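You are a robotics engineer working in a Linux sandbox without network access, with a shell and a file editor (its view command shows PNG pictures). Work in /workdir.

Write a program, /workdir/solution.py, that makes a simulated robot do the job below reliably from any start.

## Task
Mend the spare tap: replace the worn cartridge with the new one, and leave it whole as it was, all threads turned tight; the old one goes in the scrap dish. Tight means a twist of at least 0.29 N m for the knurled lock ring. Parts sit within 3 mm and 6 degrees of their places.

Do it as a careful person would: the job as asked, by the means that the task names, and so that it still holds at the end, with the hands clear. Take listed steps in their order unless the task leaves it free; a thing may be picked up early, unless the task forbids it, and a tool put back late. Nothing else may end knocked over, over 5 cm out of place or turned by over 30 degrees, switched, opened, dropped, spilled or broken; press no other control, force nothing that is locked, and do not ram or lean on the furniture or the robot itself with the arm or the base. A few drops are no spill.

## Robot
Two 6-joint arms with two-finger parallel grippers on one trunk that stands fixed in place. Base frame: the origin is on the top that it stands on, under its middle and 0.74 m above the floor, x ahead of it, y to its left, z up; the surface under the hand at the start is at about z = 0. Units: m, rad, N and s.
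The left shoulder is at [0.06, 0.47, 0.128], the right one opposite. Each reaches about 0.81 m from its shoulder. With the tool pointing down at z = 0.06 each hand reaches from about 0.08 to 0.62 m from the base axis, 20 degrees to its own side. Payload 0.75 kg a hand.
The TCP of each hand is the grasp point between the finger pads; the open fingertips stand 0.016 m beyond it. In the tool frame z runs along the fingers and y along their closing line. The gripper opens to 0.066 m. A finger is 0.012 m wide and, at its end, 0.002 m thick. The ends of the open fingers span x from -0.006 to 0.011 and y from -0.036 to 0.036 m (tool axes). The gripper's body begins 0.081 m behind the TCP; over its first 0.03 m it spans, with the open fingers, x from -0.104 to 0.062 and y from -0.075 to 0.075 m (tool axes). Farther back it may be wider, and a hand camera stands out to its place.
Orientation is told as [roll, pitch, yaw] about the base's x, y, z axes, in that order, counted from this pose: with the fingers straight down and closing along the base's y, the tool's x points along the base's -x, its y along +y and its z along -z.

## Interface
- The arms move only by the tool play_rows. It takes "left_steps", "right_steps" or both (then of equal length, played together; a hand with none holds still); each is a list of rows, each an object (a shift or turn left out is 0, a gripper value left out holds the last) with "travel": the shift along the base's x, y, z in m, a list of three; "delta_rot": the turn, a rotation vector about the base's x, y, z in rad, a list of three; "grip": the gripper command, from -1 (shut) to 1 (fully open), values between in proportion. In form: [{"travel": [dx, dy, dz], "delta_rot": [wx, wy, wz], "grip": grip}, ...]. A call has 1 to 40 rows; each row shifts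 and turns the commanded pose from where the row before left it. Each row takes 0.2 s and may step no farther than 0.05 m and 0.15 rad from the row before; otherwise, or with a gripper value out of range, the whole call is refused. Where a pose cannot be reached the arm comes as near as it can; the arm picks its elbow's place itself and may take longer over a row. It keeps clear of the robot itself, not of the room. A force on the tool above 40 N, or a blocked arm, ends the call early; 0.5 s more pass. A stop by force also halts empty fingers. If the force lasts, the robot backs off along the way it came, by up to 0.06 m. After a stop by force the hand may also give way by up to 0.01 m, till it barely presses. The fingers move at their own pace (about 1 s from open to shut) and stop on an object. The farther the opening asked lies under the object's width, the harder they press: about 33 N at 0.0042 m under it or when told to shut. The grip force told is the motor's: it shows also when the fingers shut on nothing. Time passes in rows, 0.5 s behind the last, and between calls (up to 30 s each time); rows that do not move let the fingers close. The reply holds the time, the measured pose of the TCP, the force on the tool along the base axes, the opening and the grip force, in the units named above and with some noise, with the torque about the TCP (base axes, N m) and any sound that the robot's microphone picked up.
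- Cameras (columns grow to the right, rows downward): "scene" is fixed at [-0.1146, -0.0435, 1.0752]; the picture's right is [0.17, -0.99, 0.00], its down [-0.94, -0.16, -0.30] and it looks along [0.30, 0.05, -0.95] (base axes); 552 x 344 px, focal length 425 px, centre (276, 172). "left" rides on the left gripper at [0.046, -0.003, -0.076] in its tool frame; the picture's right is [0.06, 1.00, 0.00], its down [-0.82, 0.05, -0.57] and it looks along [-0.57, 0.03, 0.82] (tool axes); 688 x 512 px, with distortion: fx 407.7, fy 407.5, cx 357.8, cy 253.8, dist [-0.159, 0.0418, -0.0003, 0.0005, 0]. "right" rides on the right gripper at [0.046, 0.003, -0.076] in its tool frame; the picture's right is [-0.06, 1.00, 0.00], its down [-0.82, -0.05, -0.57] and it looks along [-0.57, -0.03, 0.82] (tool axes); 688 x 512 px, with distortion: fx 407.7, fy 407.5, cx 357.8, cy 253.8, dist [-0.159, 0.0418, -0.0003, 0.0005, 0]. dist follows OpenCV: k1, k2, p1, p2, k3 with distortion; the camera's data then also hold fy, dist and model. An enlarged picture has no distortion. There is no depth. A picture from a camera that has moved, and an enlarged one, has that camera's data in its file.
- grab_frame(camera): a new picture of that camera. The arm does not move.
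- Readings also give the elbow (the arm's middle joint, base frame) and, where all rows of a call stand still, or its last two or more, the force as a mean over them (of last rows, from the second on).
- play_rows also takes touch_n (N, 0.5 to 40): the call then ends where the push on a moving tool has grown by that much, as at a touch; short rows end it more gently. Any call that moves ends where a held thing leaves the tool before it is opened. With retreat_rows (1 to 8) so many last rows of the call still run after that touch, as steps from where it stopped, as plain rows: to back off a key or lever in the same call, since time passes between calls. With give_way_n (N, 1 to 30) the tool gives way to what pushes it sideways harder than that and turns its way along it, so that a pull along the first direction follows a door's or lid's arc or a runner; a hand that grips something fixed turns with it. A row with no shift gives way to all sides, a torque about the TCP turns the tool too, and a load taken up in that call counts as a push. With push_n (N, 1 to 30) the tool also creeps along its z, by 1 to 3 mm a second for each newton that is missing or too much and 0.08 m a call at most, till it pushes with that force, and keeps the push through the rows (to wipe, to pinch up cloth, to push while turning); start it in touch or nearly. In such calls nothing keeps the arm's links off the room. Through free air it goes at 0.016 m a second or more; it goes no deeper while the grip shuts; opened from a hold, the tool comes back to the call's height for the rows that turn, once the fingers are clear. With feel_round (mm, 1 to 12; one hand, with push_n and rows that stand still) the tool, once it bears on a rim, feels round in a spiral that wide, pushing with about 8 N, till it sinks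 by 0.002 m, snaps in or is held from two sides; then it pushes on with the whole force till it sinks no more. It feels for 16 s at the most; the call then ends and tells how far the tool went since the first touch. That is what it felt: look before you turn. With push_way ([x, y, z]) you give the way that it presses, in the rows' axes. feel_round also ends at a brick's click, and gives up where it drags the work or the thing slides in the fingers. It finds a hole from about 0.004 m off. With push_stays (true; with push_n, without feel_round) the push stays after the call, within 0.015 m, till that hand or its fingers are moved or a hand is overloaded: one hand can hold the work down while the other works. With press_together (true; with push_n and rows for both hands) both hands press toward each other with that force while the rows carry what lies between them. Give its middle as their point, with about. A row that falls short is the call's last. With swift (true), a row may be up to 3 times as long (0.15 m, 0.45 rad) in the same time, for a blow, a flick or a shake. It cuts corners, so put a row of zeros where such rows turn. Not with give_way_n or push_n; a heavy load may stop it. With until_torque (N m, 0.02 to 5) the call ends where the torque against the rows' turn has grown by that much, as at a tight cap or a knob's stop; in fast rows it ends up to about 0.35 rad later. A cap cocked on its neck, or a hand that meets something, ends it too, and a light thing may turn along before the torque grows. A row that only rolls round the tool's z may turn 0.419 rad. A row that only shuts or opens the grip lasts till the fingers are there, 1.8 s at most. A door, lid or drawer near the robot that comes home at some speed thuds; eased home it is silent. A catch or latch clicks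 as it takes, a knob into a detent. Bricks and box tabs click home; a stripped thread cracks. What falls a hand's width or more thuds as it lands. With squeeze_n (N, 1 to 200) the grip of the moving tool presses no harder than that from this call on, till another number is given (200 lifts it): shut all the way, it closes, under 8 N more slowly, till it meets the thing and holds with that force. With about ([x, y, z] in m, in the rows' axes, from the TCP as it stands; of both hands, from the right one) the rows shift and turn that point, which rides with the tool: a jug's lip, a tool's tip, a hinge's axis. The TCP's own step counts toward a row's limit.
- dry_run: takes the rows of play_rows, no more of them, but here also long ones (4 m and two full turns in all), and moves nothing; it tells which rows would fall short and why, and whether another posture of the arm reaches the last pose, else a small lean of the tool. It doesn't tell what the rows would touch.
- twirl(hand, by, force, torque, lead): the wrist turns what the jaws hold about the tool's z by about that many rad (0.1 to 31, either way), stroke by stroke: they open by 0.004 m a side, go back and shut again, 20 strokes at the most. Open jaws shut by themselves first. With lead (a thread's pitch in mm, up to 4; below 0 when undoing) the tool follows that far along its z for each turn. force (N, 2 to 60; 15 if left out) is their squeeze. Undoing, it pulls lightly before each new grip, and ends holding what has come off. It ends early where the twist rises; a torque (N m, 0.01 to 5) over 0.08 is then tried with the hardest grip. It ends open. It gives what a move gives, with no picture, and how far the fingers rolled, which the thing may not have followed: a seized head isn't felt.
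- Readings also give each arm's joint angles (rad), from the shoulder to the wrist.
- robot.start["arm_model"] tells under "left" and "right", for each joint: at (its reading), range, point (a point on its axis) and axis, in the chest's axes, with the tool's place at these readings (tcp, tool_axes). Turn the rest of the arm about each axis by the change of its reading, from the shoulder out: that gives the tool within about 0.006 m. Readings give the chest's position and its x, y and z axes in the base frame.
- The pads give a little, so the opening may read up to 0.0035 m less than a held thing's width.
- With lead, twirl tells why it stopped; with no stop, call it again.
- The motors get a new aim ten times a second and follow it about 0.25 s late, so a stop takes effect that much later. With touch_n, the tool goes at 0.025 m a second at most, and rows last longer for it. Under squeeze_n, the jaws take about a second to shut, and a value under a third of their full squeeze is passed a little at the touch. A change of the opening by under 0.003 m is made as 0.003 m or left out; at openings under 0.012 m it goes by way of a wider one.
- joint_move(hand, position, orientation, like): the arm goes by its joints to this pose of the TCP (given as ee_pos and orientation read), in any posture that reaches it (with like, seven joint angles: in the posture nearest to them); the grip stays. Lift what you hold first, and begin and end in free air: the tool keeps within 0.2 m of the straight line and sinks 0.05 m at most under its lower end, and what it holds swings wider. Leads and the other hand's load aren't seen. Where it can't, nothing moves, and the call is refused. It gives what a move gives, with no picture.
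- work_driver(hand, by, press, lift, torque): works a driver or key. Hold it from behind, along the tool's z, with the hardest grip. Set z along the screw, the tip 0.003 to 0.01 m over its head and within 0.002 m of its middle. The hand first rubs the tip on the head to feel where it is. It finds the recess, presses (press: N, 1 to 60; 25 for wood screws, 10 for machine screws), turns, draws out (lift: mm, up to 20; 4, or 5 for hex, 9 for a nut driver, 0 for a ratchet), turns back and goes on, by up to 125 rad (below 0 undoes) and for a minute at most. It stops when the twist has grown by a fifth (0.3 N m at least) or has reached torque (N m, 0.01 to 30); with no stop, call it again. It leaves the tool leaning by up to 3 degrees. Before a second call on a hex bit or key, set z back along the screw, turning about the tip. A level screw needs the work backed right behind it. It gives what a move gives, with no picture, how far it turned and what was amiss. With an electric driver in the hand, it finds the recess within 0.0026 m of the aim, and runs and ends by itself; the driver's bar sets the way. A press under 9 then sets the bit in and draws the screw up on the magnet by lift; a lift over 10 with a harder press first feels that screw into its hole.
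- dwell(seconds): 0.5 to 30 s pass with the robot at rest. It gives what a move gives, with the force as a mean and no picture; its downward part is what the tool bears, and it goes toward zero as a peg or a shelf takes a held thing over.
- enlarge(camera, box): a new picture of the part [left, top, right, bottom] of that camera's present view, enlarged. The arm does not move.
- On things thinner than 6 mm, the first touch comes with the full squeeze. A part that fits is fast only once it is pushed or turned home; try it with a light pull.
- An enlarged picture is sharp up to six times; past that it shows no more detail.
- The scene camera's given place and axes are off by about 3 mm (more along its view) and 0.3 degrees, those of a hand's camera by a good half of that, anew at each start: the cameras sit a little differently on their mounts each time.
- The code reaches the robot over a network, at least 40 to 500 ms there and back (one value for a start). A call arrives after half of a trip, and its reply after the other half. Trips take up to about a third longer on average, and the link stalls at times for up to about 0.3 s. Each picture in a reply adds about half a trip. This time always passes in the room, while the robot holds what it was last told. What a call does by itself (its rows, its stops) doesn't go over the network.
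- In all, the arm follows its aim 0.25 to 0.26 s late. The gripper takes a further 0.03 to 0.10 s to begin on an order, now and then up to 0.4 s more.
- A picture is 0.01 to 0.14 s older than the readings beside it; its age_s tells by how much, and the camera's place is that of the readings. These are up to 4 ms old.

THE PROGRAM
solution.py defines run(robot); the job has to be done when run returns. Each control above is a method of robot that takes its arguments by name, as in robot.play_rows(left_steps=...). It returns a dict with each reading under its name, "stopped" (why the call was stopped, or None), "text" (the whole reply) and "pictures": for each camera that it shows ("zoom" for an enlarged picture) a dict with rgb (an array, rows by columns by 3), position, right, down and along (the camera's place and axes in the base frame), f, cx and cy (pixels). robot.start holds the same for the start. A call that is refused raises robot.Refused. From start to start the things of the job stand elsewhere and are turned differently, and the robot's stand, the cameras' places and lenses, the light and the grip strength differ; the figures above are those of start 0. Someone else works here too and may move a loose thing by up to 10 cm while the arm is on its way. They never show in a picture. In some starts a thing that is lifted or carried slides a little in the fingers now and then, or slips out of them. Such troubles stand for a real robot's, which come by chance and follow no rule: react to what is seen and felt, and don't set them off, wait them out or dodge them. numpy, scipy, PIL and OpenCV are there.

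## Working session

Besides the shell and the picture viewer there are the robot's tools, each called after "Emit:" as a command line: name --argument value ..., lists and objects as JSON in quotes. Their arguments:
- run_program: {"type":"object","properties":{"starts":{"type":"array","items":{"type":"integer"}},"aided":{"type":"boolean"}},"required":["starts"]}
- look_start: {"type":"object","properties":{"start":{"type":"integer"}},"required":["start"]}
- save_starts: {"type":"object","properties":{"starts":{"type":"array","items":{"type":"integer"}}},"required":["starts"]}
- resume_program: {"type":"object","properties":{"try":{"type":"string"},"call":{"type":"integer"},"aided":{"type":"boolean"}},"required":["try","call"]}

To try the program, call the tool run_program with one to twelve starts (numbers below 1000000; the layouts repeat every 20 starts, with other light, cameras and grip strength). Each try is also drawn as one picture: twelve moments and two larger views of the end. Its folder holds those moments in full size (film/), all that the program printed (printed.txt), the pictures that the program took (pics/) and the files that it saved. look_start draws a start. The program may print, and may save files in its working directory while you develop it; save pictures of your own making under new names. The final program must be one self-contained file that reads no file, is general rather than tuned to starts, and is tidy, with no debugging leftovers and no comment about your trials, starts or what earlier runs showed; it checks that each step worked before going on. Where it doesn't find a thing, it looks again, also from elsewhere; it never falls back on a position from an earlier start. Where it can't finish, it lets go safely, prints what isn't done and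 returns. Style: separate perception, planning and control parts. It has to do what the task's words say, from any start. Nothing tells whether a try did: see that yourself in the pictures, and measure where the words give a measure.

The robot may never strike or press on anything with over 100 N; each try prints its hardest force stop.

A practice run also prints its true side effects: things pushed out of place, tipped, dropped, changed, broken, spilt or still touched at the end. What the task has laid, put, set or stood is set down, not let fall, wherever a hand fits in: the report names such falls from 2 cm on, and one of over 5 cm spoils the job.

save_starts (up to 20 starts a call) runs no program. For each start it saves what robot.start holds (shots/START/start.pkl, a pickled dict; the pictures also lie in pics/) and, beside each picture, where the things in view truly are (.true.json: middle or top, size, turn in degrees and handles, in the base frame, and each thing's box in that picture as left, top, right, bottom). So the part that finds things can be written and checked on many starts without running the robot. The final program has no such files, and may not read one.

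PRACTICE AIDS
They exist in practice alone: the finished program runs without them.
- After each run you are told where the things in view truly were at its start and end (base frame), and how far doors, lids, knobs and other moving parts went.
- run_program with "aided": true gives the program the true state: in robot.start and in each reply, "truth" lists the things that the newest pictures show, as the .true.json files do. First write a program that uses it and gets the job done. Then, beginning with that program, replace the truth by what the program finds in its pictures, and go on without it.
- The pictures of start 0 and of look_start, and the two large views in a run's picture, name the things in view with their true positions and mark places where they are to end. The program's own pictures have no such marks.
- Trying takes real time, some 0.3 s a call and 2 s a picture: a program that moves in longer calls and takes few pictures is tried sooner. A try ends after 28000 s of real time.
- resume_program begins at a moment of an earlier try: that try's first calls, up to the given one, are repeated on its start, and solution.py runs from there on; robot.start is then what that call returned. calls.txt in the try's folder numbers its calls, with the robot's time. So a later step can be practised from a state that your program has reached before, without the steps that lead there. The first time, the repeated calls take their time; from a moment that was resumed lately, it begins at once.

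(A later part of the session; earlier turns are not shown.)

```bash
cd /workdir; cat dev/harness.py dev/sim.py dev/s1.py dev/drop.py dev/mk.sh dev/full.py dev/res.sh dev/_res.py dev/sm.py dev/lg.py dev/ed.py dev/lib.py dev/cases.py dev/c3.py
```

```text
# ---- development only
import pickle, os, time
np.set_printoptions(precision=1,suppress=True,linewidth=200)
TN={'handle':'tap handle','cover dome':'cover dome','heat limit ring':'heat limit ring','lock ring':'knurled lock ring','thrust ring':'thrust ring','worn cartridge':'worn cartridge','new cartridge':'new cartridge','scrap dish':'scrap dish'}
S6=np.r_[[1000]*3,[57.3]*3]
class Spy:
    def __init__(s,robot,n0=0):
        s.robot=robot; s.start=robot.start; s.log=[]; s.n=n0; s.truth={}; s.fresh=set(); s.t=0
        s.take(robot.start)
    def take(s,r):
        if r.get('pictures'): s.fresh=set()
        for t in r.get('truth',[]):
            if 'size' in t and 'centre' in t:
                o=s.truth.get(t['name']); s.truth[t['name']]=t; s.fresh.add(t['name'])
                if o and t['name'] in('tap stand','tap parts board','scrap dish','tap leaflet','washing basket') and (np.linalg.norm(np.subtract(o['centre'],t['centre']))>0.0015 or o['yaw']!=t['yaw']): print('  MOVED',s.n,t['name'],np.subtract(t['centre'],o['centre'])*1000,t['yaw']-o['yaw'])
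    def __getattr__(s,name):
        f=getattr(s.robot,name)
        if name=='Refused': return f
        def g(**kw):
            r=f(**kw); s.n+=1; s.t=r.get('t',s.t)
            d={k:v for k,v in r.items() if k!='pictures'}
            d['pictures']={c:{k:v for k,v in p.items() if k!='rgb'} for c,p in r.get('pictures',{}).items()}
            s.log.append((s.n,name,kw,d)); s.take(r)
            if r.get('stopped'): print('  !',s.n,r['stopped'][:150])
            if r.get('heard'): print('  ~',s.n,r['heard'])
            for k in r:
                if 'short' in k or 'reach' in k or 'leant' in k: print('  SHORT',s.n,k,str(r[k])[:200])
            return r
        return g
def P(pose): return f"{pose.p*1000} yaw {np.degrees(pose.yaw):.1f} tilt {np.degrees(pose.R[:2,2])}"
def show(h,tag=''):
    a=h.arm; print('   ',SPY.n,tag,P(h.pose),'F',np.round(a.reading('wrist_force')),'T',a.twist,'w %.1f'%(a.opening*1000),a.reading('finger_force'))
def truth_of(part):
    t=SPY.truth.get(TN[part.name])
    if t is None or t['name'] not in SPY.fresh: return None,0
    c=np.array(t['centre'])-TRUE0; yaw=np.radians(t['yaw']+90)
    if part is HANDLE: return upright([c[0]+0.033*np.cos(yaw),c[1]+0.033*np.sin(yaw),c[2]-0.0158],yaw),t['tilt']
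    return upright([c[0],c[1],c[2]-t['size'][2]/2],yaw),t['tilt']
def versus(part,pose):
    t,tilt=truth_of(part)
    if t is None: return ''
    if pose is None: return f'TRUE {P(t)[:-12]} tilt {tilt}'
    d=t.twist_to(pose)*S6
    return f"err {d[:3]}"+(f" {np.degrees(wrap(pose.yaw-t.yaw,part.shape.period)):.1f}" if part.shape.period else f" (yaw {np.degrees(t.yaw):.0f})")+(f' truetilt {tilt}' if tilt>1 else '')
def around(owner,name):
    def deco(fn):
        if owner is None: old=globals()[name]; globals()[name]=lambda *a,**k: fn(old,*a,**k)
        else: old=getattr(owner,name); setattr(owner,name,lambda *a,**k: fn(old,*a,**k))
    return deco
BYSHAPE={p.shape:p for p in (HANDLE,DOME,LIMIT,LOCK,WASHER,WORN,NEW,DISH)}
LAST={}
@around(None,'fit_camera')
def _(f,*a):
    r=f(*a); LAST['fit']=r; return r
@around(Hand,'look')
def _(f,h,things):
    pre=h.pose; pic=f(h,things); r=LAST['fit']; d=pre.twist_to(h.pose)*S6; LAST['pic']=pic; LAST['mount']=(flat(h.mount),h.arm.opening,h.arm.side)
    print(f"  look {SPY.n} {h.arm.side[0]} at {np.round(h.pose.p*1000).astype(int)} {'' if h.fitted else 'NOFIT '}{r.inliers} {r.share:.2f} inn {d[:3]} st {h.calibration.state[18:]*[1000,1000,57]}"+('' if h.mount else ' NOMOUNT')); return pic
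def _finder(name):
    @around(None,name)
    def _(f,picture,shape,*a):
        t0=time.process_time(); s=f(picture,shape,*a); p=BYSHAPE[shape]; extra=''
        if name=='find_held' and s.pose is not None: extra=f" slide {a[1].twist_to(a[0].inverse()@s.pose)*S6}"
        print(f"    {name[5:]} {p} {s.share:.2f} {s.inliers} {'' if s.pose is None else s.pose.p*1000} {versus(p,s.pose)}{extra}"+(f' {time.process_time()-t0:.0f}s' if time.process_time()-t0>1 else '')); LAST['s']=s
        if HOOK: HOOK(name,picture,shape,a,s)
        CASES.append(dict(n=SPY.n,kind=name,part=p.name,cam=(picture.pose.p,picture.pose.R),mount=LAST.get('mount'),args=flat(a),found=flat(s.pose),share=s.share,inliers=s.inliers,truth=SPY.truth.get(TN[p.name]) if TN[p.name] in SPY.fresh else None,origin=TRUE0))
        return s
HOOK=None; CASES=[]
def flat(a):
    if isinstance(a,Pose): return ('pose',a.p,a.R)
    if isinstance(a,Shape): return ('shape',BYSHAPE[a].name)
    if isinstance(a,(list,tuple)): return [flat(x) for x in a]
    return a
for _n in ('find_near','find_anywhere','find_held','find_threaded'): _finder(_n)
@around(Hand,'lower')
def _(f,h,goal,*a):
    n=SPY.n; r=f(h,goal,*a); print(f"    lower {r<0.003} calls {n}-{SPY.n} miss {goal.twist_to(h.pose)*S6} F {np.round(h.arm.reading('wrist_force'))}"); return r
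@around(Worker,'pull')
def _(f,w,h,forces):
    n=SPY.n; r=f(w,h,forces); print(f"    pull {r} x{SPY.n-n} w {h.arm.opening*1000:.1f} grip {h.arm.reading('finger_force')}"); return r
@around(Arm,'roll')
def _(f,a,angle,*b,**k):
    q=a.q[5]; f(a,angle,*b,**k)
    if k.get('opening') is None: print(f" [{SPY.n}: {np.degrees(a.q[5]-q):.0f} T{a.twist} w{a.opening*1000:.1f}]",end='')
    else: print()
@around(Arm,'follow')
def _(f,a,path,**k):
    f(a,path,**k)
    if k.get('push') is not None and k['push'][2]<-10: print(f"    push {SPY.n} {k['push'][2]} F {np.round(a.reading('wrist_force'))} miss {(a.pose.p-a.chain.forward(path[-1])[0].p)*1000}")
class _Pk(pickle.Pickler):
    def persistent_id(s,o):
        if isinstance(o,Spy): return 'spy'
        if isinstance(o,Part): return 'p:'+o.name
        if isinstance(o,type) and globals().get(o.__name__) is o and o.__module__==Pose.__module__: return 'c:'+o.__name__
class _Un(pickle.Unpickler):
    def persistent_load(s,i): return SPY if i=='spy' else globals()[i[2:]] if i[0]=='c' else {p.name:p for p in BYSHAPE.values()}[i[2:]]
def checkpoint(obj,name):
    obj.link.state['pictures']={}
    with open(f'cp_{name}.pkl','wb') as f: _Pk(f).dump((SPY.n,obj,TRUE0,SPY.truth))
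def restore(path):
    global TRUE0
    SPY.n,obj,TRUE0,SPY.truth=_Un(open(path,'rb')).load()
    obj.__dict__.setdefault('fast',set()); obj.__dict__.setdefault('stand',obj.left.calibration.stand)
    for h in (obj.left,obj.right): h.arm.__dict__.setdefault('adrift',False)
    return obj
def do_steps(job,first=0,last=99):
    for i,(name,*step) in enumerate(job.steps()):
        if first<=i<last:
            if SAVE: checkpoint(job,i)
            print(f'== {i} {name} (call {SPY.n}, t {SPY.t:.0f})'); job.do(*step)
    print(f'== DONE (call {SPY.n}, t {SPY.t:.0f})')
    for k in TN.values():
        t=SPY.truth.get(k)
        if t: print('   end',k,(np.array(t['centre'])-TRUE0)*1000,t['yaw'],t['tilt'],np.array(t['foot_top_z'])*1000)
SAVE=True
def begin(robot):
    global SPY,TRUE0
    SPY=Spy(robot); TRUE0=np.zeros(3)
    if 'cover dome' in SPY.truth: TRUE0=np.array(SPY.truth['cover dome']['centre'])*[1,1,0]
    elif 'tap handle' in SPY.truth: TRUE0=np.array(SPY.truth['tap handle']['centre'])*[1,1,0]+[0.033,0,0]
    return SPY
def run(robot):
    import sys,traceback; sys.stdout=open('notes.txt','w',buffering=1)
    begin(robot); pickle.dump({k:v for k,v in robot.start.items() if k!='pictures'},open('start.pkl','wb'))
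    try: main(SPY)
    except Exception: print(traceback.format_exc())
    finally: pickle.dump(SPY.log,open('log.pkl','wb')); pickle.dump(CASES,open('cases.pkl','wb'))
exec(open('/workdir/dev/lib.py').read())
class Fake:
    class Refused(Exception): pass
    def __init__(s,n): s.start=pickle.load(open(f'/workdir/shots/{n}/start.pkl','rb'))
Arm.q=property(lambda a:a._q)
def make(near=False):
    link=Link(Fake(0)); bench=upright((0.173,-0.02,0) if near else (0.223,0.03,0)); hands=[]
    for side in ('left','right'):
        a=Arm(link,side); a._q=np.array(a.reading('joint angles'))[JOINTS]; h=Hand(a,bench); hands.append(h)
        a._q=h.path([lookouts(h)[0]],0.05)[-1]
    job=Job(link,*hands); job.places[NEW]=upright(mm(45,-185,9),30*DEG); job.places[DISH]=upright(mm(-55,-275,9)); return job
def go(job,h,*goals):
    p=h.path(goals,0.035); assert p is not None,'unreachable'
    Q=np.array(p); h.arm._q=p[-1]
    return f"rows {len(p)} dq {np.degrees(abs(np.diff(Q,axis=0)).max()) if len(p)>1 else 0:.0f} q5 {np.degrees(Q[:,4].min()):.0f} elbow {max(-levers(q)[0]*abs(np.sin(q[0])) for q in p)*1000:.0f}"
def T(t):
    d=-t.R[2]; return f"{np.round(t.p*1000).astype(int)} yaw {np.degrees(t.yaw):.0f} pitch {np.degrees(np.arctan2(d[0],d[2])):.0f} roll {np.degrees(np.arcsin(d[1])):.0f}"
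def carry(job,part,wanted,quiet=False):
    t0=time.time(); h=job.hand_for(part); pl=job.planner(); place=job.places[part]; g=pl.best_grip(h,part,place)
    if g is None: print('  NO GRIP',part,f'{time.time()-t0:.1f}s'); return None
    tool=g.tool_for(place); hov=pl.way_out(tool)[-1]; r=pl.route(h,hov); s=go(job,h,*r); go(job,h,tool)
    if not quiet: print(f'  {h.arm.side[0]} pick {part} w{g.width*1000:.0f} cost {g.cost:.0f} at',T(tool),'hover',round(hov.p[2]*1000),len(r),s,f'{time.time()-t0:.1f}s')
    h.grip=g; del job.places[part]; pl=job.planner(); go(job,h,pl.above(tool,g)); t0=time.time()
    target=pl.placing(h,wanted); rel=g.tool_for(target); hov=pl.above(rel,g); r=pl.route(h,hov); s=go(job,h,*r); go(job,h,rel)
    job.note(part,target if stands(target) else settled(part.shape,target)); h.grip=None; go(job,h,job.planner().way_out(rel)[-1])
    if not quiet: print(f'    put',T(rel),'hover',round(hov.p[2]*1000),len(r),s,f'tilt {np.degrees(target.tilt):.0f}->{np.degrees(job.places[part].tilt):.0f} fall {target.apply(part.shape.corners)[:,2].min()*1000-9:.0f}',f'{time.time()-t0:.1f}s')
    return np.linalg.norm(target.p-wanted.p)<1e-6
exec(open('/workdir/dev/sim.py').read())
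for near in (False,True):
    job=make(near); print('near',near,[[h.reaches(p) for p in lookouts(h)] for h in (job.left,job.right)])
    for p in RESTS: carry(job,p,upright(RESTS[p]),near)
    carry(job,WORN,upright(mm(-55,-275,13))); carry(job,NEW,upright(NEW.seat*UP))
    for p in reversed(RESTS): carry(job,p,upright(p.seat*UP))
def main(robot):
    link=Link(robot); job=Job(link,*find_hands(link)); rng=np.random.default_rng(int(abs(robot.start['pictures']['scene']['rgb'].astype(int)).sum()))
    job.do(job.get_ready,job.left); views=[]
    def shots(h):
        for pose in lookouts(h)+[tool_pose(mm(-20,h.sign*150,215),-h.facing)]:
            if h.reaches(pose):
                job.travel(h,pose,opening=FULL_OPENING); pic=job.look(h)
                views.append(dict(n=SPY.n,cam=(pic.pose.p,pic.pose.R),mount=LAST['mount'],truth={k:SPY.truth[k] for k in SPY.fresh},origin=TRUE0,stand=flat(job.stand)))
                pickle.dump(views,open('views.pkl','wb'))
    def drop(h,part,rest):
        for _ in range(3):
            grasp=job.approach(h,part); job.pick(h,part,grasp)
            release=release_of(h,part,job.carried[h][1],rest); hover=release.shifted((free_level(rest.p,job.places)-rest.p[2])*UP)
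            k=rng.integers(0,9); old=h.arm.play
            def play(rows,**o):
                rows=[dict(r) for r in rows[:k+3]]; rows[k]['grip']=min(1,(part.width+0.02)/0.033-1); old(rows,**o)
            h.arm.play=play
            with contextlib.suppress(Setback): h.move(*route(h,hover,job.hang(h),job.places),free=False)
            del h.arm.play; del job.carried[h]; h.arm.adrift=True; h.arm.regain_aim()
            job.travel(h,tool_pose(h.pose.raised_to(0.225).p,h.facing),opening=FULL_OPENING)
            job.travel(h,tool_pose(mm(0,h.sign*20,225),h.facing)); pic=job.look(h)
            link.picture('scene'); t=SPY.truth[TN[part.name]]; c=(np.array(t['centre'])-TRUE0)*1000
            print('DROP',part,k,c,t['yaw'],t['tilt'],np.array(t['foot_top_z'])*1000,'fresh' if t['name'] in SPY.fresh else 'STALE')
            views.append(dict(n=SPY.n-1,cam=(pic.pose.p,pic.pose.R),mount=LAST['mount'],truth={k:SPY.truth[k] for k in SPY.fresh},origin=TRUE0,stand=flat(job.stand)))
            if not(np.linalg.norm(c[:2])<45 and c[2]>110 and t['name'] in SPY.fresh): return
            if not job.spot(part,pic): raise Failure('on the tap but not seen')
    try:
        for part in RESTS: drop(job.left,part,upright(RESTS[part]))
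        job.stand_by(job.left); job.get_ready(job.right,NEW,DISH)
        drop(job.right,WORN,upright(mm(-55,-275,13)))
    except (Failure,Setback) as e: print('DROP failed',e)
    for h in (job.left,job.right): job.carried.pop(h,None); job.stand_by(h)
    shots(job.right); job.stand_by(job.right); shots(job.left)
#!/bin/bash
cd /workdir; cat src/[0-8]*.py dev/harness.py dev/$1 > solution.py
def main(robot):
    link=Link(robot); job=Job(link,*find_hands(link)); do_steps(job)
#!/bin/bash
# res.sh RUN STEP [LAST]
cd /workdir; d=$(ls -d runs/$1* | head -1)
echo "def main(robot):
    do_steps(restore('/workdir/$d/cp_$2.pkl'),$2,${3:-99})" > dev/_res.py; dev/mk.sh _res.py; echo $d; grep "^== $2 " $d/notes.txt
def main(robot):
    do_steps(restore('/workdir/runs/022_start14/cp_10.pkl'),11)
"""short summary of runs: only what is unusual"""
import sys,glob,re,os
for pat in sys.argv[1:]:
  for d in sorted(glob.glob('/workdir/runs/'+pat+'*')):
    print('#####',os.path.basename(d))
    step='';shown=True;tb=False
    for l in open(d+'/notes.txt'):
        l=l.rstrip(); odd=False
        if l.startswith('== DONE'): print(l); continue
        if l.startswith('=='): step=l; shown=False; continue
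        if l.startswith('Traceback'): tb=True
        if tb:
            if not l.startswith(' '): print(l)
            elif 'File' in l: last=l; print(l.split(' in ')[-1],end='>')
            continue
        if l.startswith('   end'):
            if '-e' in sys.argv: print(l[6:].split(' [')[0].split()[-1],l[l.index('['):].rsplit('[',1)[0],end='| ')
            continue
        m=re.search(r'(near|held|anywhere|threaded) ([a-z ]+?) (\d\.\d\d) (\d+) ',l)
        if m:
            e=re.search(r'err \[(.*?)\]',l); e=[float(x) for x in e.group(1).split()] if e else [0]
            s=re.search(r'slide \[(.*?)\]',l); s=[float(x) for x in s.group(1).split()] if s else [0]
            odd=float(m.group(3))<0.55 or max(map(abs,e))>2.5 or 'truetilt' in l or max(map(abs,s))>3.5
        m=re.search(r'look \d+ . at \[.*?\] (NOFIT )?(\d+) (\d\.\d\d) inn \[(.*?)\]',l)
        if m: odd=odd or bool(m.group(1)) or 'NOMOUNT' in l or float(m.group(3))<0.65
        if re.search(r'MOVED|SHORT|Trying|DROP|lower False|pull False x[2-9]|Not |  ! (?!.*torque grew)|  ~ \d+ (?!pop|snap)',l): odd=True
        if odd:
            if not shown: print(step); shown=True
            print(l[:190])
    print()
import pickle,sys,glob,numpy as np
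np.set_printoptions(precision=1,suppress=True,linewidth=220)
d=sorted(glob.glob('/workdir/runs/'+sys.argv[1]+'*'))[0]
a,b=int(sys.argv[2]),int(sys.argv[3]); side=sys.argv[4] if len(sys.argv)>4 else 'left'
for n,name,kw,r in pickle.load(open(d+'/log.pkl','rb')):
    if a<=n<=b and name not in('grab_frame','dry_run','enlarge'):
        rows=kw.get(side+'_steps',[])
        tr=sum((np.array(x.get('travel',[0,0,0])) for x in rows),np.zeros(3))*1000
        ro=sum((np.array(x.get('delta_rot',[0,0,0])) for x in rows),np.zeros(3))*57.3
        print(n,name[:4],len(rows),'d',tr,ro,'| p',np.array(r[side+'_ee_pos'])*1000,'q',np.delete(np.degrees(r[side+'_joint angles']),2),'F',np.array(r[side+'_wrist_force']),'w %.1f'%(r[side+'_gripper_width']*1000), {k:v for k,v in r.items() if k in('stopped','heard') and v})
        if len(sys.argv)>5: print('     ',r['text'][:400])
def sub(f,a,b,n=1):
    f='/workdir/'+('src/' if f[0].isdigit() else '')+f; s=open(f).read(); assert s.count(a)>=1,(f,a); assert n!=1 or s.count(a)==1,('many',f,a); open(f,'w').write(s.replace(a,b))
import glob,json,pickle,os,sys,time
for _f in sorted(glob.glob('/workdir/src/[0-8]*.py')): exec(compile(open(_f).read(),_f,'exec'))
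np.set_printoptions(precision=2,suppress=True,linewidth=200)
def loadpic(f):
    d=json.load(open(f[:-3]+'json')); d['rgb']=cv2.imread(f)[...,::-1]; return Picture(d)
def bgr(p): return np.ascontiguousarray(np.clip(p.rgb,0,255).astype(np.uint8)[...,::-1])
def draw(im,uv,col=(0,255,0),r=1):
    for u in np.reshape(uv,(-1,2)):
        if np.isfinite(u).all() and abs(u).max()<4000: cv2.circle(im,(int(u[0]*8+.5),int(u[1]*8+.5)),int(r*8),col,-1,cv2.LINE_AA,3)
def sheet(ims,cols,f='/workdir/pics/z1.png',scale=1):
    ims=[cv2.resize(i,None,fx=scale,fy=scale,interpolation=cv2.INTER_AREA if scale<1 else cv2.INTER_CUBIC) for i in ims]
    H=max(i.shape[0] for i in ims);W=max(i.shape[1] for i in ims)
    ims=[np.pad(i,((0,H-i.shape[0]),(0,W-i.shape[1]),(0,0))) for i in ims]
    while len(ims)%cols: ims.append(ims[0]*0)
    cv2.imwrite(f,np.vstack([np.hstack(ims[i:i+cols]) for i in range(0,len(ims),cols)]))
def loadk(f):
    rgb,p,R,foc,c,d,m,t=pickle.load(open(f,'rb'));pic=Picture.__new__(Picture)
    pic.rgb=rgb.astype(np.float32);pic.size=np.array(rgb.shape[1::-1]);pic.pose=Pose(p,R);pic.focal=foc;pic.centre=c;pic.dist=d;pic.mask=m;pic.truth=t;pic.kept={};return pic
def rawpic(f):
    d=json.load(open(f[:-3]+'json')); d['rgb']=np.ascontiguousarray(cv2.imread(f)[...,::-1]); return d
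class Replay:
    """feeds back the recorded replies"""
    class Refused(Exception): pass
    def __init__(s,run):
        s.dir=d=sorted(glob.glob('/workdir/runs/'+run+'*'))[0]; s.log=pickle.load(open(d+'/log.pkl','rb')); s.i=0
        if os.path.exists(d+'/start.pkl'): s.start=pickle.load(open(d+'/start.pkl','rb'))
        else: s.start=pickle.load(open('/workdir/shots/%d/start.pkl'%(int(d.split('start')[-1])%20),'rb'))
        s.start['pictures']={c:rawpic(d+f'/pics/000_{c}.png') for c in ('scene','left','right')}
        s.files=[f for f in sorted(glob.glob(d+'/pics/*.png')) if not os.path.basename(f).startswith('000')]; s.k=0
    def __getattr__(s,name):
        def g(**kw):
            n,nm,k0,rep=s.log[s.i]; s.i+=1
            if nm!=name: raise SystemExit(f'replay diverged at {n}: {nm} vs {name}')
            rep=dict(rep)
            if name in('grab_frame','enlarge'):
                c,=rep['pictures']; rep['pictures']={c:dict(rep['pictures'][c],rgb=rawpic(s.files[s.k])['rgb'])}; s.k+=1
            return rep
        return g
exec(open('/workdir/dev/lib.py').read())
PARTS={p.name:p for p in (HANDLE,DOME,LIMIT,LOCK,WASHER,WORN,NEW,DISH)}
def unflat(a):
    if isinstance(a,tuple) and len(a) and isinstance(a[0],str): return Pose(a[1],a[2]) if a[0]=='pose' else PARTS[a[1]].shape
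    if isinstance(a,list):
        return tuple(unflat(x) for x in a) if len(a)==2 and isinstance(a[0],tuple) and a[0][0]=='shape' else [unflat(x) for x in a]
    return a
def truth_pose(name,t,origin):
    if t is None: return None
    c=np.array(t['centre'])-origin; yaw=np.radians(t['yaw']+90)
    if name=='handle': return upright([c[0]+0.033*np.cos(yaw),c[1]+0.033*np.sin(yaw),c[2]-0.0158],yaw)
    return upright([c[0],c[1],c[2]-t['size'][2]/2],yaw)
def load_cases(pat):
    for d in sorted(glob.glob('/workdir/runs/'+pat+'*')):
        if not os.path.exists(d+'/cases.pkl'): continue
        log=pickle.load(open(d+'/log.pkl','rb')); grabs=[n for n,name,*_ in log if name=='grab_frame']
        files=[f for f in sorted(glob.glob(d+'/pics/*.png')) if not os.path.basename(f).startswith('000')]
        files=files[len(files)-len(grabs):]
        for c in pickle.load(open(d+'/cases.pkl','rb')):
            if c['n'] not in grabs: continue
            c['file']=files[grabs.index(c['n'])]; c['run']=os.path.basename(d); yield c
def case_pic(c):
    p=loadpic(c['file']); m,opening,side=c['mount']
    if m is not None: p.mask=finger_mask(p.at(unflat(m)),opening)
    return p.at(Pose(*c['cam']))
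def overlay(p,shape,pose,others=[],size=130,zoom=3):
    im=bgr(p); u=p.project(pose.apply(shape.points.mean(0))); x0,y0=np.clip(u-size,0,p.size-2*size).astype(int)
    im=cv2.resize(im[y0:y0+2*size,x0:x0+2*size],None,fx=zoom,fy=zoom,interpolation=cv2.INTER_CUBIC)
    e=shape.seen(p,pose,others).placed(pose); px,nr=p.normals(e.points,e.tangents,e.outward); off,st=find_edges(p.rgb,px,nr,2)
    ok=(st>10)&(abs(off)<1)
    draw(im,(px[ok]-[x0,y0]+.5)*zoom-.5,(0,255,0)); draw(im,(px[~ok]-[x0,y0]+.5)*zoom-.5,(255,0,255)); return im
exec(open('/workdir/dev/cases.py').read())
# re-run recorded cases, report changes
for c in load_cases(sys.argv[1]):
    if len(sys.argv)>2 and sys.argv[2] not in c['part']: continue
    p=case_pic(c); a=unflat(c['args']); s=globals()[c['kind']](p,PARTS[c['part']].shape,*a)
    t=truth_pose(c['part'],c['truth'],c['origin'])
    if abs(s.share-c['share'])>0.02 or len(sys.argv)>2: print(c['run'],c['n'],c['kind'],c['part'],round(c['share'],2),'->',round(s.share,2),s.inliers,t and s.pose and (s.pose.p-t.p)*1000)
```

```bash
cd /workdir; cat src/20_camera.py src/21_bench.py
```

```text
# =============================================================================
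# Perception
# =============================================================================

def remembered(method):
    """Works a picture's map out only once."""
    def lookup(self, argument):
        key = method.__name__, argument
        if key not in self.kept:
            self.kept[key] = method(self, argument)
    return lookup


class Picture:
    """An image with its lens, and the camera's pose as the robot reads it."""

    def __init__(self, data):
        self.rgb = cv2.GaussianBlur(np.asarray(data["rgb"], np.float32), (0, 0), 0.8)
        self.size = np.array(self.rgb.shape[1::-1])
        u, _, vt = np.linalg.svd(np.array([data["right"], data["down"], data["along"]], float).T)
        self.pose = Pose(np.array(data["position"], float), u @ vt)
        self.focal = np.array([data["f"], data.get("fy", data["f"])], float)
        self.centre = np.array([data["cx"], data["cy"]], float) - 0.5
        self.dist = np.array(data.get("dist", np.zeros(5)), float)
        self.mask = np.ones(self.rgb.shape[:2], bool)
        self.kept = {}

    def at(self, pose):
        """The same picture with its camera put at another pose."""
        other = copy.copy(self)
        other.pose = pose
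        return other

    def project(self, points):
        local = (np.asarray(points) - self.pose.p) @ self.pose.R
        xy = local[..., :2] / np.maximum(local[..., 2:], 1e-3)
        x, y = xy[..., 0], xy[..., 1]
        r2 = np.minimum(x * x + y * y, 2.0)
        k1, k2, p1, p2, k3 = self.dist
        gain = 1 + r2 * (k1 + r2 * (k2 + r2 * k3))
        u = x * gain + 2 * p1 * x * y + p2 * (r2 + 2 * x * x)
        v = y * gain + p1 * (r2 + 2 * y * y) + 2 * p2 * x * y
        return np.stack([u, v], -1) * self.focal + self.centre

    def shows(self, pixels, margin=5, masked=True):
        """Which pixels lie in the picture and are not behind the fingers."""
        inside = ((pixels > margin) & (pixels < self.size - margin - 1)).all(-1)
        if not masked:
            return inside
        index = np.where(inside[..., None], pixels, 0).astype(int)
        return inside & self.mask[index[..., 1], index[..., 0]]

    def normals(self, points, tangents, outward):
        """Pixels of edge points, and the edges' normals in the picture."""
        pixels = self.project(points)
        along = unit(self.project(points + 1e-4 * tangents) - pixels)
        normal = np.stack([-along[..., 1], along[..., 0]], -1)
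        side = ((self.project(points + 1e-4 * outward) - pixels) * normal).sum(-1, keepdims=True)
        return pixels, normal * np.where(side < 0, -1, 1)

    @remembered
    def tone(self, name):
        """A one-channel image of how light, or how warm and light, each pixel is."""
        weights = {"light": (0.5, 0.5, 0), "warm": (2, 0, -1.2)}[name]
        return np.maximum(self.rgb @ np.float32(weights), 0)

    @remembered
    def colour(self, name):
        """How strongly each pixel has the named colour; from 1 on it clearly has it."""
        r, g, b = self.rgb.transpose(2, 0, 1)
        if name == "yellow":
            return (np.minimum(r, 1.25 * g) - b) / (r + 10) / 0.55
        if name == "grey":
            return 2 - abs(r - b) / (r + 10) / 0.3
        return {"red": r - g - 0.8 * abs(g - b), "blue": b - r, "olive": 4 * (g - b)}[name] / 25

    @remembered
    def dots(self, colour):
        """Middles of the small round blobs of a colour."""
        strength = self.colour(colour)
        count, labels, stats, _ = cv2.connectedComponentsWithStats((strength > 1).astype(np.uint8))
        dots = []
        for label in range(1, count):
            x, y, w, h, area = stats[label]
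            if not (15 <= area <= 1500 and area > 0.6 * w * h and max(w, h) < 2.2 * min(w, h)):
                continue
            window = slice(max(y - 3, 0), y + h + 3), slice(max(x - 3, 0), x + w + 3)
            blob = labels[window] == label
            level = strength[window] / np.percentile(strength[window][blob], 80)
            weight = np.clip((level - 0.35) / 0.3, 0, 1) * cv2.dilate(blob.astype(np.uint8), np.ones((5, 5)))
            moments = cv2.moments(weight.astype(np.float32))
            dots.append([window[1].start + moments["m10"] / moments["m00"],
                         window[0].start + moments["m01"] / moments["m00"]])
        return np.array(dots).reshape(-1, 2)

    @remembered
    def grain(self, blur):
        """The direction of the nearby edges as the cosine and sine of twice their normal's angle."""
        dy, dx = np.gradient(self.rgb, axis=(0, 1))
        xx, yy, xy = (dx * dx).sum(2), (dy * dy).sum(2), (dx * dy).sum(2)
        grain = np.dstack([xx - yy, 2 * xy]) / (xx + yy + 60)[..., None]
        return cv2.GaussianBlur(grain, (0, 0), blur) * max(1.0, blur / 2)


def sample(image, pixels):
    """Bilinear values of an image at pixels of any array shape."""
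    flat = np.asarray(pixels, np.float32).reshape(-1, 2)
    count, width = len(flat), 1024
    grid = np.zeros((count // width + 1, width, 2), np.float32)
    grid.reshape(-1, 2)[:count] = flat
    values = cv2.remap(image, grid, None, cv2.INTER_LINEAR, borderMode=cv2.BORDER_REPLICATE)
    return values.reshape((-1,) + image.shape[2:])[:count].reshape(pixels.shape[:-1] + image.shape[2:])


def find_edges(image, pixels, normals, reach):
    """Offset and strength of the best edge within reach along each normal.

    In a one-channel image the edge must rise along the normal; in a colour
    image any change of colour counts.
    """
    if not len(pixels):
        return np.zeros(0), np.zeros(0)
    steps = np.arange(-reach - 1.5, reach + 1.51, 0.5)
    along = np.stack([-normals[:, 1], normals[:, 0]], 1)
    grid = (pixels[:, None, None] + steps[None, :, None, None] * normals[:, None, None]
            + np.arange(-2.0, 2.1)[None, None, :, None] * along[:, None, None])
    profile = sample(image, grid).mean(2)
    rise = profile[:, 4:] - profile[:, :-4]
    if rise.ndim == 3:
        rise = np.linalg.norm(rise, axis=2)
    steps = steps[3:-3]
    before, middle, after = rise[:, :-2], rise[:, 1:-1], rise[:, 2:]
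    peaks = np.where((middle >= before) & (middle >= after), middle, 0)
    best = (np.sqrt(np.maximum(peaks, 0)) * np.exp(-0.5 * (steps / reach) ** 2)).argmax(1)
    pick = np.arange(len(pixels)), best
    bend = np.minimum(before[pick] - 2 * middle[pick] + after[pick], -1e-6)
    return steps[best] + 0.5 * np.clip(0.5 * (before[pick] - after[pick]) / bend, -1, 1), peaks[pick]


@dataclass
class Edges:
    """Points on edges, with the edges' directions and the side that is brighter."""
    points: np.ndarray
    tangents: np.ndarray
    outward: np.ndarray

    @staticmethod
    def line(start, end, outward, count):
        points = np.linspace(start, end, count + 2)[1:-1]
        return Edges(points, np.tile(unit(end - start), (count, 1)), np.tile(np.array(outward, float), (count, 1)))

    @staticmethod
    def circle(radius, height, count, sign=1):
        angles = (np.arange(count) + 0.5) * 2 * np.pi / count
        radial = np.stack([np.cos(angles), np.sin(angles), 0 * angles], 1)
        return Edges(radius * radial + height * UP, np.cross(UP, radial), sign * radial)

    @staticmethod
    def join(groups):
        return Edges(*(np.vstack([getattr(g, name) for g in groups]) for name in ("points", "tangents", "outward")))

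    def __getitem__(self, keep):
        return Edges(self.points[keep], self.tangents[keep], self.outward[keep])

    def __len__(self):
        return len(self.points)

    def placed(self, pose):
        return Edges(pose.apply(self.points), self.tangents @ pose.R.T, self.outward @ pose.R.T)

    def match(self, picture, image, reach, least):
        """The edge points that were found, with their pixels and normals."""
        pixels, normals = picture.normals(self.points, self.tangents, self.outward)
        offset, strength = find_edges(image, pixels, normals, reach)
        found = (strength > least) & picture.shows(pixels)
        return found, (pixels + offset[:, None] * normals)[found], normals[found]


def robust_fit(residual, x, information, scale, rounds=3):
    """Gauss-Newton with Cauchy weights and a prior at zero; gives x and the data's information."""
    for _ in range(rounds):
        r = residual(x)
        jacobian = np.array([(residual(x + 1e-6 * e) - r) / 1e-6 for e in np.eye(len(x))]).T
        weighted = jacobian.T / (1 + (r / scale) ** 2)
        normal = weighted @ jacobian
        x = x - np.linalg.solve(normal + information, weighted @ r + information @ x)
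    return x, normal


BENCH_TONES = "light", "warm"    # the board is lighter than the table, wood is warmer than the stand


def board_edges():
    lines = []
    for side in (1, -1):
        start, end = (np.array([x, side * BOARD_Y, BOARD_TOP]) for x in BOARD_X)
        lines.append(Edges.line(start, end, (0, -side, 0), 30))
    for x, inward in zip(BOARD_X, (1, -1)):
        start, end = (np.array([x, y, BOARD_TOP]) for y in (-BOARD_Y, BOARD_Y))
        lines.append(Edges.line(start, end, (inward, 0, 0), 90))
    return Edges.join(lines)


def stand_edges(eye):
    """The outline of the tap's dark stand as it shows from eye."""
    def line(start, end, outward, count):
        return Edges.line(np.array(start), np.array(end), outward, count)

    front, back = PLATE_X
    z = BOARD_TOP if eye[0] < front else PLATE_TOP
    lines = [line((front, -PLATE_Y, z), (front, PLATE_Y, z), (-1, 0, 0), 40)]
    if eye[0] < back:
        lines.append(line((back, -PLATE_Y, WALL_TOP), (back, PLATE_Y, WALL_TOP), (1, 0, 0), 30))
    if eye[0] < WALL_FRONT - 15 * MM:
        lines.append(line((WALL_FRONT, -PLATE_Y, WALL_TOP), (WALL_FRONT, PLATE_Y, WALL_TOP), (1, 0, 0), 16))
    for side in (1, -1):
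        y, outside = side * PLATE_Y, side * eye[1] > PLATE_Y
        z, x = (BOARD_TOP, back) if outside else (PLATE_TOP, WALL_FRONT)
        lines += [line((front, y, z), (0.05, y, z), (0, side, 0), 24),
                  line((x, y, 0.02), (x, y, WALL_TOP), (outside, side * (not outside), 0), 12)]
    return Edges.join(lines)


def behind_wall(points, eye):
    share = (PLATE_X[1] - 2 * MM - points[:, 0]) / (eye[0] - points[:, 0] + 1e-9)
    crossing = points + (eye - points) * share[:, None]
    return ((share > 0) & (share < 1) & (abs(points[:, 0] - PLATE_X[1]) > 6 * MM)
            & (abs(crossing[:, 1]) < PLATE_Y + 4 * MM) & (crossing[:, 2] < WALL_TOP + 3 * MM))


def stand_pose(offset):
    """The stand's frame from its offset (x, y, turn) on the board."""
    return upright((offset[0], offset[1], 0), offset[2])


def unhidden(edges, picture, stand, things):
    """Those of the bench's edges that neither the stand's wall nor one of the things (shape, pose) covers."""
    edges, eye = edges[picture.shows(picture.project(edges.points))], picture.pose.p
    walled = behind_wall(stand.inverse().apply(edges.points), stand.inverse().apply(eye))
    return edges[~walled & ~covered(edges.points, eye, things, 2 * MM)]


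def visible_bench(picture, stand, things):
    """The board's edges and the stand's, as far as they show."""
    outline = stand_edges(stand.inverse().apply(picture.pose.p)).placed(stand)
    return [unhidden(edges, picture, stand, things) for edges in (board_edges(), outline)]


def edge_score(picture, slopes, edges):
    """How well edges agree with the picture's gradient."""
    pixels, normals = picture.normals(edges.points, edges.tangents, edges.outward)
    rise = (sample(slopes, pixels) * normals).sum(-1)
    return (np.tanh(rise) * picture.shows(pixels)).sum(-1)


def slopes_of(image, blur):
    """Gradient of the smoothed log image, scaled so that a clear edge gives about 1."""
    smooth = cv2.GaussianBlur(np.log(image + 10), (0, 0), blur)
    return np.dstack(np.gradient(smooth)[::-1]) * blur * 6


@dataclass
class CameraFit:
    """A change of the camera's pose (six numbers) and of the stand's offset (three)."""
    change: np.ndarray
    information: np.ndarray
    inliers: int
    share: float


def refine_camera(picture, offset, change, covariance, things, reaches):
    """Moves the camera and the stand till the bench's edges and dots fit."""
    prior = np.linalg.inv(covariance)
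    for reach in reaches:
        view, stand = picture.at(picture.pose.moved(change[:6])), stand_pose(offset + change[6:])
        groups = visible_bench(view, stand, things)
        expected = sum(map(len, groups))
        if expected < 12:
            return CameraFit(change, np.zeros((9, 9)), 0, 0.0)
        matches = [edges.match(view, picture.tone(tone), reach, 8) for edges, tone in zip(groups, BENCH_TONES)]
        found, pixels, normals = (np.concatenate(parts) for parts in zip(*matches))
        points, on_stand = Edges.join(groups).points[found], (np.arange(expected) >= len(groups[0]))[found]
        for colour, spot in BODY_DOTS.items():
            pixel = view.project(stand.apply(spot))
            misses = np.linalg.norm(picture.dots(colour) - pixel, axis=1)
            if len(misses) and misses.min() < reach and view.shows(pixel, 10):
                points, on_stand = np.vstack([points] + 2 * [stand.apply(spot)]), np.r_[on_stand, True, True]
                pixels = np.vstack([pixels] + 2 * [picture.dots(colour)[misses.argmin()]])
                normals = np.vstack([normals, 2 * np.eye(2)])

        def residual(x):
            moved = np.where(on_stand[:, None], (stand_pose(offset + x[6:]) @ stand.inverse()).apply(points), points)
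            return ((picture.at(picture.pose.moved(x[:6])).project(moved) - pixels) * normals).sum(1)

        change, information = robust_fit(residual, change, prior, reach / 4)
    inliers = int((abs(residual(change)) < 0.8).sum())
    return CameraFit(change, information, inliers, inliers / expected)


def fit_camera(picture, offset, covariance, things):
    """The correction of a camera's expected pose that the bench in its picture asks for."""
    best = refine_camera(picture, offset, np.zeros(9), covariance, things, (8, 4, 3, 2))
    if np.sqrt(np.trace(covariance[3:6, 3:6])) < 0.015 and best.share > 0.75:
        return best
    changes = np.random.default_rng(0).multivariate_normal(np.zeros(9), covariance, 2000)
    views, scores = [picture.at(picture.pose.moved(change[:6])) for change in changes], 0
    outlines = board_edges(), stand_edges(picture.pose.p).placed(stand_pose(offset))
    for edges, tone in zip(outlines, BENCH_TONES):
        slopes = slopes_of(picture.tone(tone), 5)
        edges = edges[~covered(edges.points, picture.pose.p, things)][::2]
        scores += np.array([edge_score(view, slopes, edges) for view in views])
    fits = [refine_camera(picture, offset, changes[i], covariance, things, (16, 8, 4, 3, 2))
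            for i in np.argsort(-scores)[:8]]
    return max([best] + fits, key=lambda f: f.inliers - 0.5 * f.change @ np.linalg.solve(covariance, f.change))


def bench_guesses(picture):
    """Poses of the bench in the robot's frame at which its outline suits a picture, the best first."""
    cell, half = 5 * MM, 72
    xs, ys = np.arange(-0.35, 0.95, cell), np.arange(-0.8, 0.8, cell)
    pixels = picture.project(np.stack(np.meshgrid(xs, ys, [BOARD_TOP], indexing="ij"), -1)[:, :, 0])
    slopes = slopes_of(sample(picture.rgb[..., 0].copy(), pixels), 1.3)[..., ::-1]
    size = np.linalg.norm(slopes, axis=2, keepdims=True)
    slopes = (slopes * np.tanh(size) / (size + 1e-6) * picture.shows(pixels, 2)[..., None]).astype(np.float32)
    outline = Edges.join([board_edges()] + 2 * [stand_edges(np.zeros(3))])
    outline = outline[outline.points[:, 2] <= PLATE_TOP]
    peaks = []
    for yaw in np.radians(np.arange(-180, 180, 1.5)):
        edges = outline.placed(upright(np.zeros(3), yaw))
        stamp = np.zeros((2 * half + 1, 2 * half + 1, 2), np.float32)
        np.add.at(stamp, tuple((np.round(edges.points[:, :2] / cell).astype(int) + half).T), edges.outward[:, :2])
        scores = cv2.matchTemplate(slopes, stamp, cv2.TM_CCORR)
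        for _ in range(4):
            _, score, _, (j, i) = cv2.minMaxLoc(scores)
            peaks.append((score, upright([xs[i + half], ys[j + half], 0], yaw)))
            cv2.circle(scores, (j, i), 5, 0, -1)
    guesses = []
    for _, bench in sorted(peaks, key=lambda peak: -peak[0]):
        if all(np.linalg.norm(bench.p - g.p) > 20 * MM or abs(wrap(bench.yaw - g.yaw)) > 5 * DEG for g in guesses):
            guesses.append(bench)
            yield bench


def find_bench(picture):
    """The bench frame in the robot's frame, from a picture of the scene camera, or None."""
    covariance = np.diag([0.03] * 6 + [0.002, 0.002, 0.005]) ** 2
    best, score = None, 35
    for bench in itertools.islice(bench_guesses(picture), 40):
        view = picture.at(bench.inverse() @ picture.pose)
        fit = refine_camera(view, np.zeros(3), np.zeros(9), covariance, [(TAP_SHAPE, ORIGIN)], (8, 5, 3, 2, 2))
        found = picture.pose @ view.pose.moved(fit.change[:6]).inverse()
        if fit.inliers * fit.share ** 2 > score and found.tilt < 8 * DEG:
            best, score = upright(found.p * [1, 1, 0], found.yaw), fit.inliers * fit.share ** 2
    return best


def finger_edges(opening):
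    lines = []
    for side in (1, -1):
        mirror, shift = np.array([1, side, 1]), np.array([0, side * (opening - FULL_OPENING) / 2, 0])
        for start, end, outward in FINGER_EDGES:
            lines.append(Edges.line(start * mirror + shift, end * mirror + shift, outward * mirror, 14)[1:-1])
    return Edges.join(lines)


def fit_mount(picture, opening):
    """The camera's true pose on the tool, from the fingertips; picture.pose is the stated one."""
    image, edges, shift = picture.rgb[..., 0].copy(), finger_edges(opening), np.zeros(3)
    for reach in (20, 12, 6, 3, 3):
        found, pixels, normals = edges.match(picture.at(picture.pose.shifted(shift)), image, reach, 12)

        def residual(x):
            return ((picture.at(picture.pose.shifted(x)).project(edges.points[found]) - pixels) * normals).sum(1)

        shift, information = robust_fit(residual, shift, np.eye(3) / (3 * MM) ** 2, reach / 4)
    good = (abs(residual(shift)) < 0.7).sum() > 0.6 * len(edges)
    return picture.pose.shifted(shift) if good and np.linalg.eigvalsh(information)[0] > (0.3 * MM) ** -2 else None


def finger_mask(picture, opening):
    """The pixels that the fingers leave free; picture.pose is the camera's pose on the tool."""
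    covered = np.zeros(picture.mask.shape, np.uint8)
    for side in (1, -1):
        for corners in FINGER_HULLS:
            corners = (corners + [0, (opening - FULL_OPENING) / 2, 0]) * [1, side, 1]
            pixels = np.clip(picture.project(corners), -3000, 3000)
            cv2.fillConvexPoly(covered, cv2.convexHull(pixels.astype(np.int32)), 1)
    return cv2.dilate(covered, np.ones((9, 9), np.uint8)) == 0
```

```bash
cd /workdir; OMP_NUM_THREADS=1 python3 dev/s1.py 2>&1 | tail -50; grep -n "def free_level" -A22 src_v1/35_plan.py
```

```text
near False [[True, True, True, True, True, True], [True, True, True, True, True, True]]
  l pick handle w43 cost 0 at [  0   0 174] yaw -20 pitch -0 roll -0 hover 200 2 rows 16 dq 14 q5 82 elbow 40 0.3s
    put [-15 165  31] yaw -20 pitch -0 roll -0 hover 80 4 rows 19 dq 9 q5 60 elbow -46 tilt 0->0 fall 0 0.1s
  l pick cover dome w56 cost 0 at [  0   0 145] yaw -90 pitch -0 roll -0 hover 191 3 rows 18 dq 7 q5 63 elbow -56 0.3s
    put [-35 235  45] yaw -90 pitch -0 roll -0 hover 94 2 rows 15 dq 11 q5 62 elbow 20 tilt 0->0 fall 0 0.1s
  l pick heat limit ring w30 cost 0 at [  0   0 152] yaw -90 pitch -0 roll -0 hover 191 2 rows 14 dq 10 q5 61 elbow -6 0.2s
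    put [ 45 215  36] yaw -90 pitch -0 roll -0 hover 75 2 rows 14 dq 10 q5 59 elbow -37 tilt 0->0 fall 9 0.1s
  l pick lock ring w50 cost 0 at [  0   0 133] yaw -90 pitch -0 roll -0 hover 191 3 rows 16 dq 9 q5 63 elbow -45 0.2s
    put [-45 303  29] yaw -90 pitch -0 roll -0 hover 78 2 rows 16 dq 11 q5 61 elbow 62 tilt 0->0 fall 0 0.1s
  l pick thrust ring w36 cost 0 at [  0   0 142] yaw -90 pitch -0 roll -0 hover 191 2 rows 15 dq 10 q5 62 elbow 44 0.2s
    put [ 45 285  34] yaw -90 pitch -0 roll -0 hover 74 2 rows 16 dq 10 q5 58 elbow -4 tilt 0->0 fall 9 0.1s
  r pick worn cartridge w19 cost 30 at [  0  -2 146] yaw 90 pitch 10 roll -0 hover 192 1 rows 14 dq 8 q5 78 elbow 17 2.8s
    put [ -55 -277   68] yaw 90 pitch 10 roll -0 hover 148 2 rows 15 dq 11 q5 65 elbow 62 tilt 0->0 fall 4 0.1s
  r pick new cartridge w9 cost 0 at [  45 -185   82] yaw 120 pitch -0 roll -0 hover 113 1 rows 10 dq 7 q5 60 elbow 24 0.3s
    put [  0   0 164] yaw 90 pitch -0 roll -0 hover 201 3 rows 15 dq 10 q5 83 elbow -88 tilt 0->0 fall 82 0.1s
  l pick thrust ring w36 cost 0 at [ 45 285  34] yaw -90 pitch -0 roll -0 hover 74 1 rows 1 dq 0 q5 58 elbow -4 0.1s
    put [  0   0 142] yaw -90 pitch -0 roll -0 hover 191 2 rows 16 dq 9 q5 61 elbow -9 tilt 0->0 fall 117 0.1s
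  l pick lock ring w50 cost 0 at [-45 303  29] yaw -90 pitch -0 roll -0 hover 74 2 rows 16 dq 12 q5 60 elbow 60 0.2s
    put [  0   0 133] yaw -90 pitch -0 roll -0 hover 195 2 rows 17 dq 9 q5 63 elbow 47 tilt 0->0 fall 104 0.1s
  l pick heat limit ring w30 cost 0 at [ 45 215  36] yaw -90 pitch -0 roll -0 hover 74 3 rows 17 dq 11 q5 59 elbow -37 0.2s
    put [  0   0 152] yaw -90 pitch -0 roll -0 hover 192 2 rows 15 dq 9 q5 63 elbow -44 tilt 0->0 fall 125 0.1s
  l pick cover dome w56 cost 0 at [-35 235  45] yaw -90 pitch -0 roll -0 hover 74 2 rows 15 dq 12 q5 58 elbow 10 0.2s
    put [  0   0 145] yaw -90 pitch -0 roll -0 hover 211 2 rows 15 dq 10 q5 66 elbow 4 tilt 0->0 fall 100 0.1s
  l pick handle w43 cost 0 at [-15 165  31] yaw -20 pitch -0 roll -0 hover 74 3 rows 18 dq 7 q5 59 elbow -49 0.2s
    put [  0   0 174] yaw -20 pitch -0 roll -0 hover 197 4 rows 19 dq 8 q5 65 elbow -52 tilt 0->0 fall 143 0.1s
near True [[True, True, True, True, True, True], [True, True, True, True, False, True]]
  r pick worn cartridge w9 cost 0 at [  0   0 164] yaw 90 pitch -0 roll -0 hover 191 1 rows 14 dq 9 q5 82 elbow 71 0.2s
Traceback (most recent call last):
  File "/workdir/dev/s1.py", line 5, in <module>
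    carry(job,WORN,upright(mm(-55,-275,13))); carry(job,NEW,upright(NEW.seat*UP))
    ~~~~~^^^^^^^^^^^^^^^^^^^^^^^^^^^^^^^^^^^
  File "<string>", line 24, in carry
  File "/workdir/src/35_plan.py", line 290, in placing
    return self.spare_placing(hand, wanted, relief)
           ~~~~~~~~~~~~~~~~~~^^^^^^^^^^^^^^^^^^^^^^
  File "/workdir/src/35_plan.py", line 315, in spare_placing
    raise Failure(f"there is no room to set the {grip.part} down")
Failure: there is no room to set the worn cartridge down
50:def free_level(place, places):
51-    """The height over which nothing stands in the strip of the bench that place lies in."""
52-    def strip(y):
53-        return np.sign(y) * (abs(y) > TAP_ZONE + MM)
54-
55-    tops = [pose.p[2] + part.shape.height for part, pose in places.items() if strip(pose.p[1]) == strip(place[1])]
56-    return max(tops + [40 * MM if strip(place[1]) else 121 * MM]) + CLEARANCE
57-
58-
59-def route(hand, goal, hang, places):
60-    """Waypoints to goal that keep what hangs under the TCP above all on the way."""
61-    start = hand.pose
62-    run = goal.p[1] - start.p[1] + 1e-9
63-    borders = sorted(share for y in (-TAP_ZONE, TAP_ZONE) if 0 < (share := (y - start.p[1]) / run) < 1)
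64-    waypoints = [start]
65-    for share in [0.0] + borders + [1.0]:
66-        pose = hand.between(start, goal, share)
67-        pose = pose.raised_to(max(pose.p[2], free_level(pose.p, places) + hang))
68-        if min(np.linalg.norm(pose.p - other.p) for other in (waypoints[-1], goal)) > 4 * MM:
69-            waypoints.append(pose)
70-    return waypoints[1:] + [goal]
71-
72-
```

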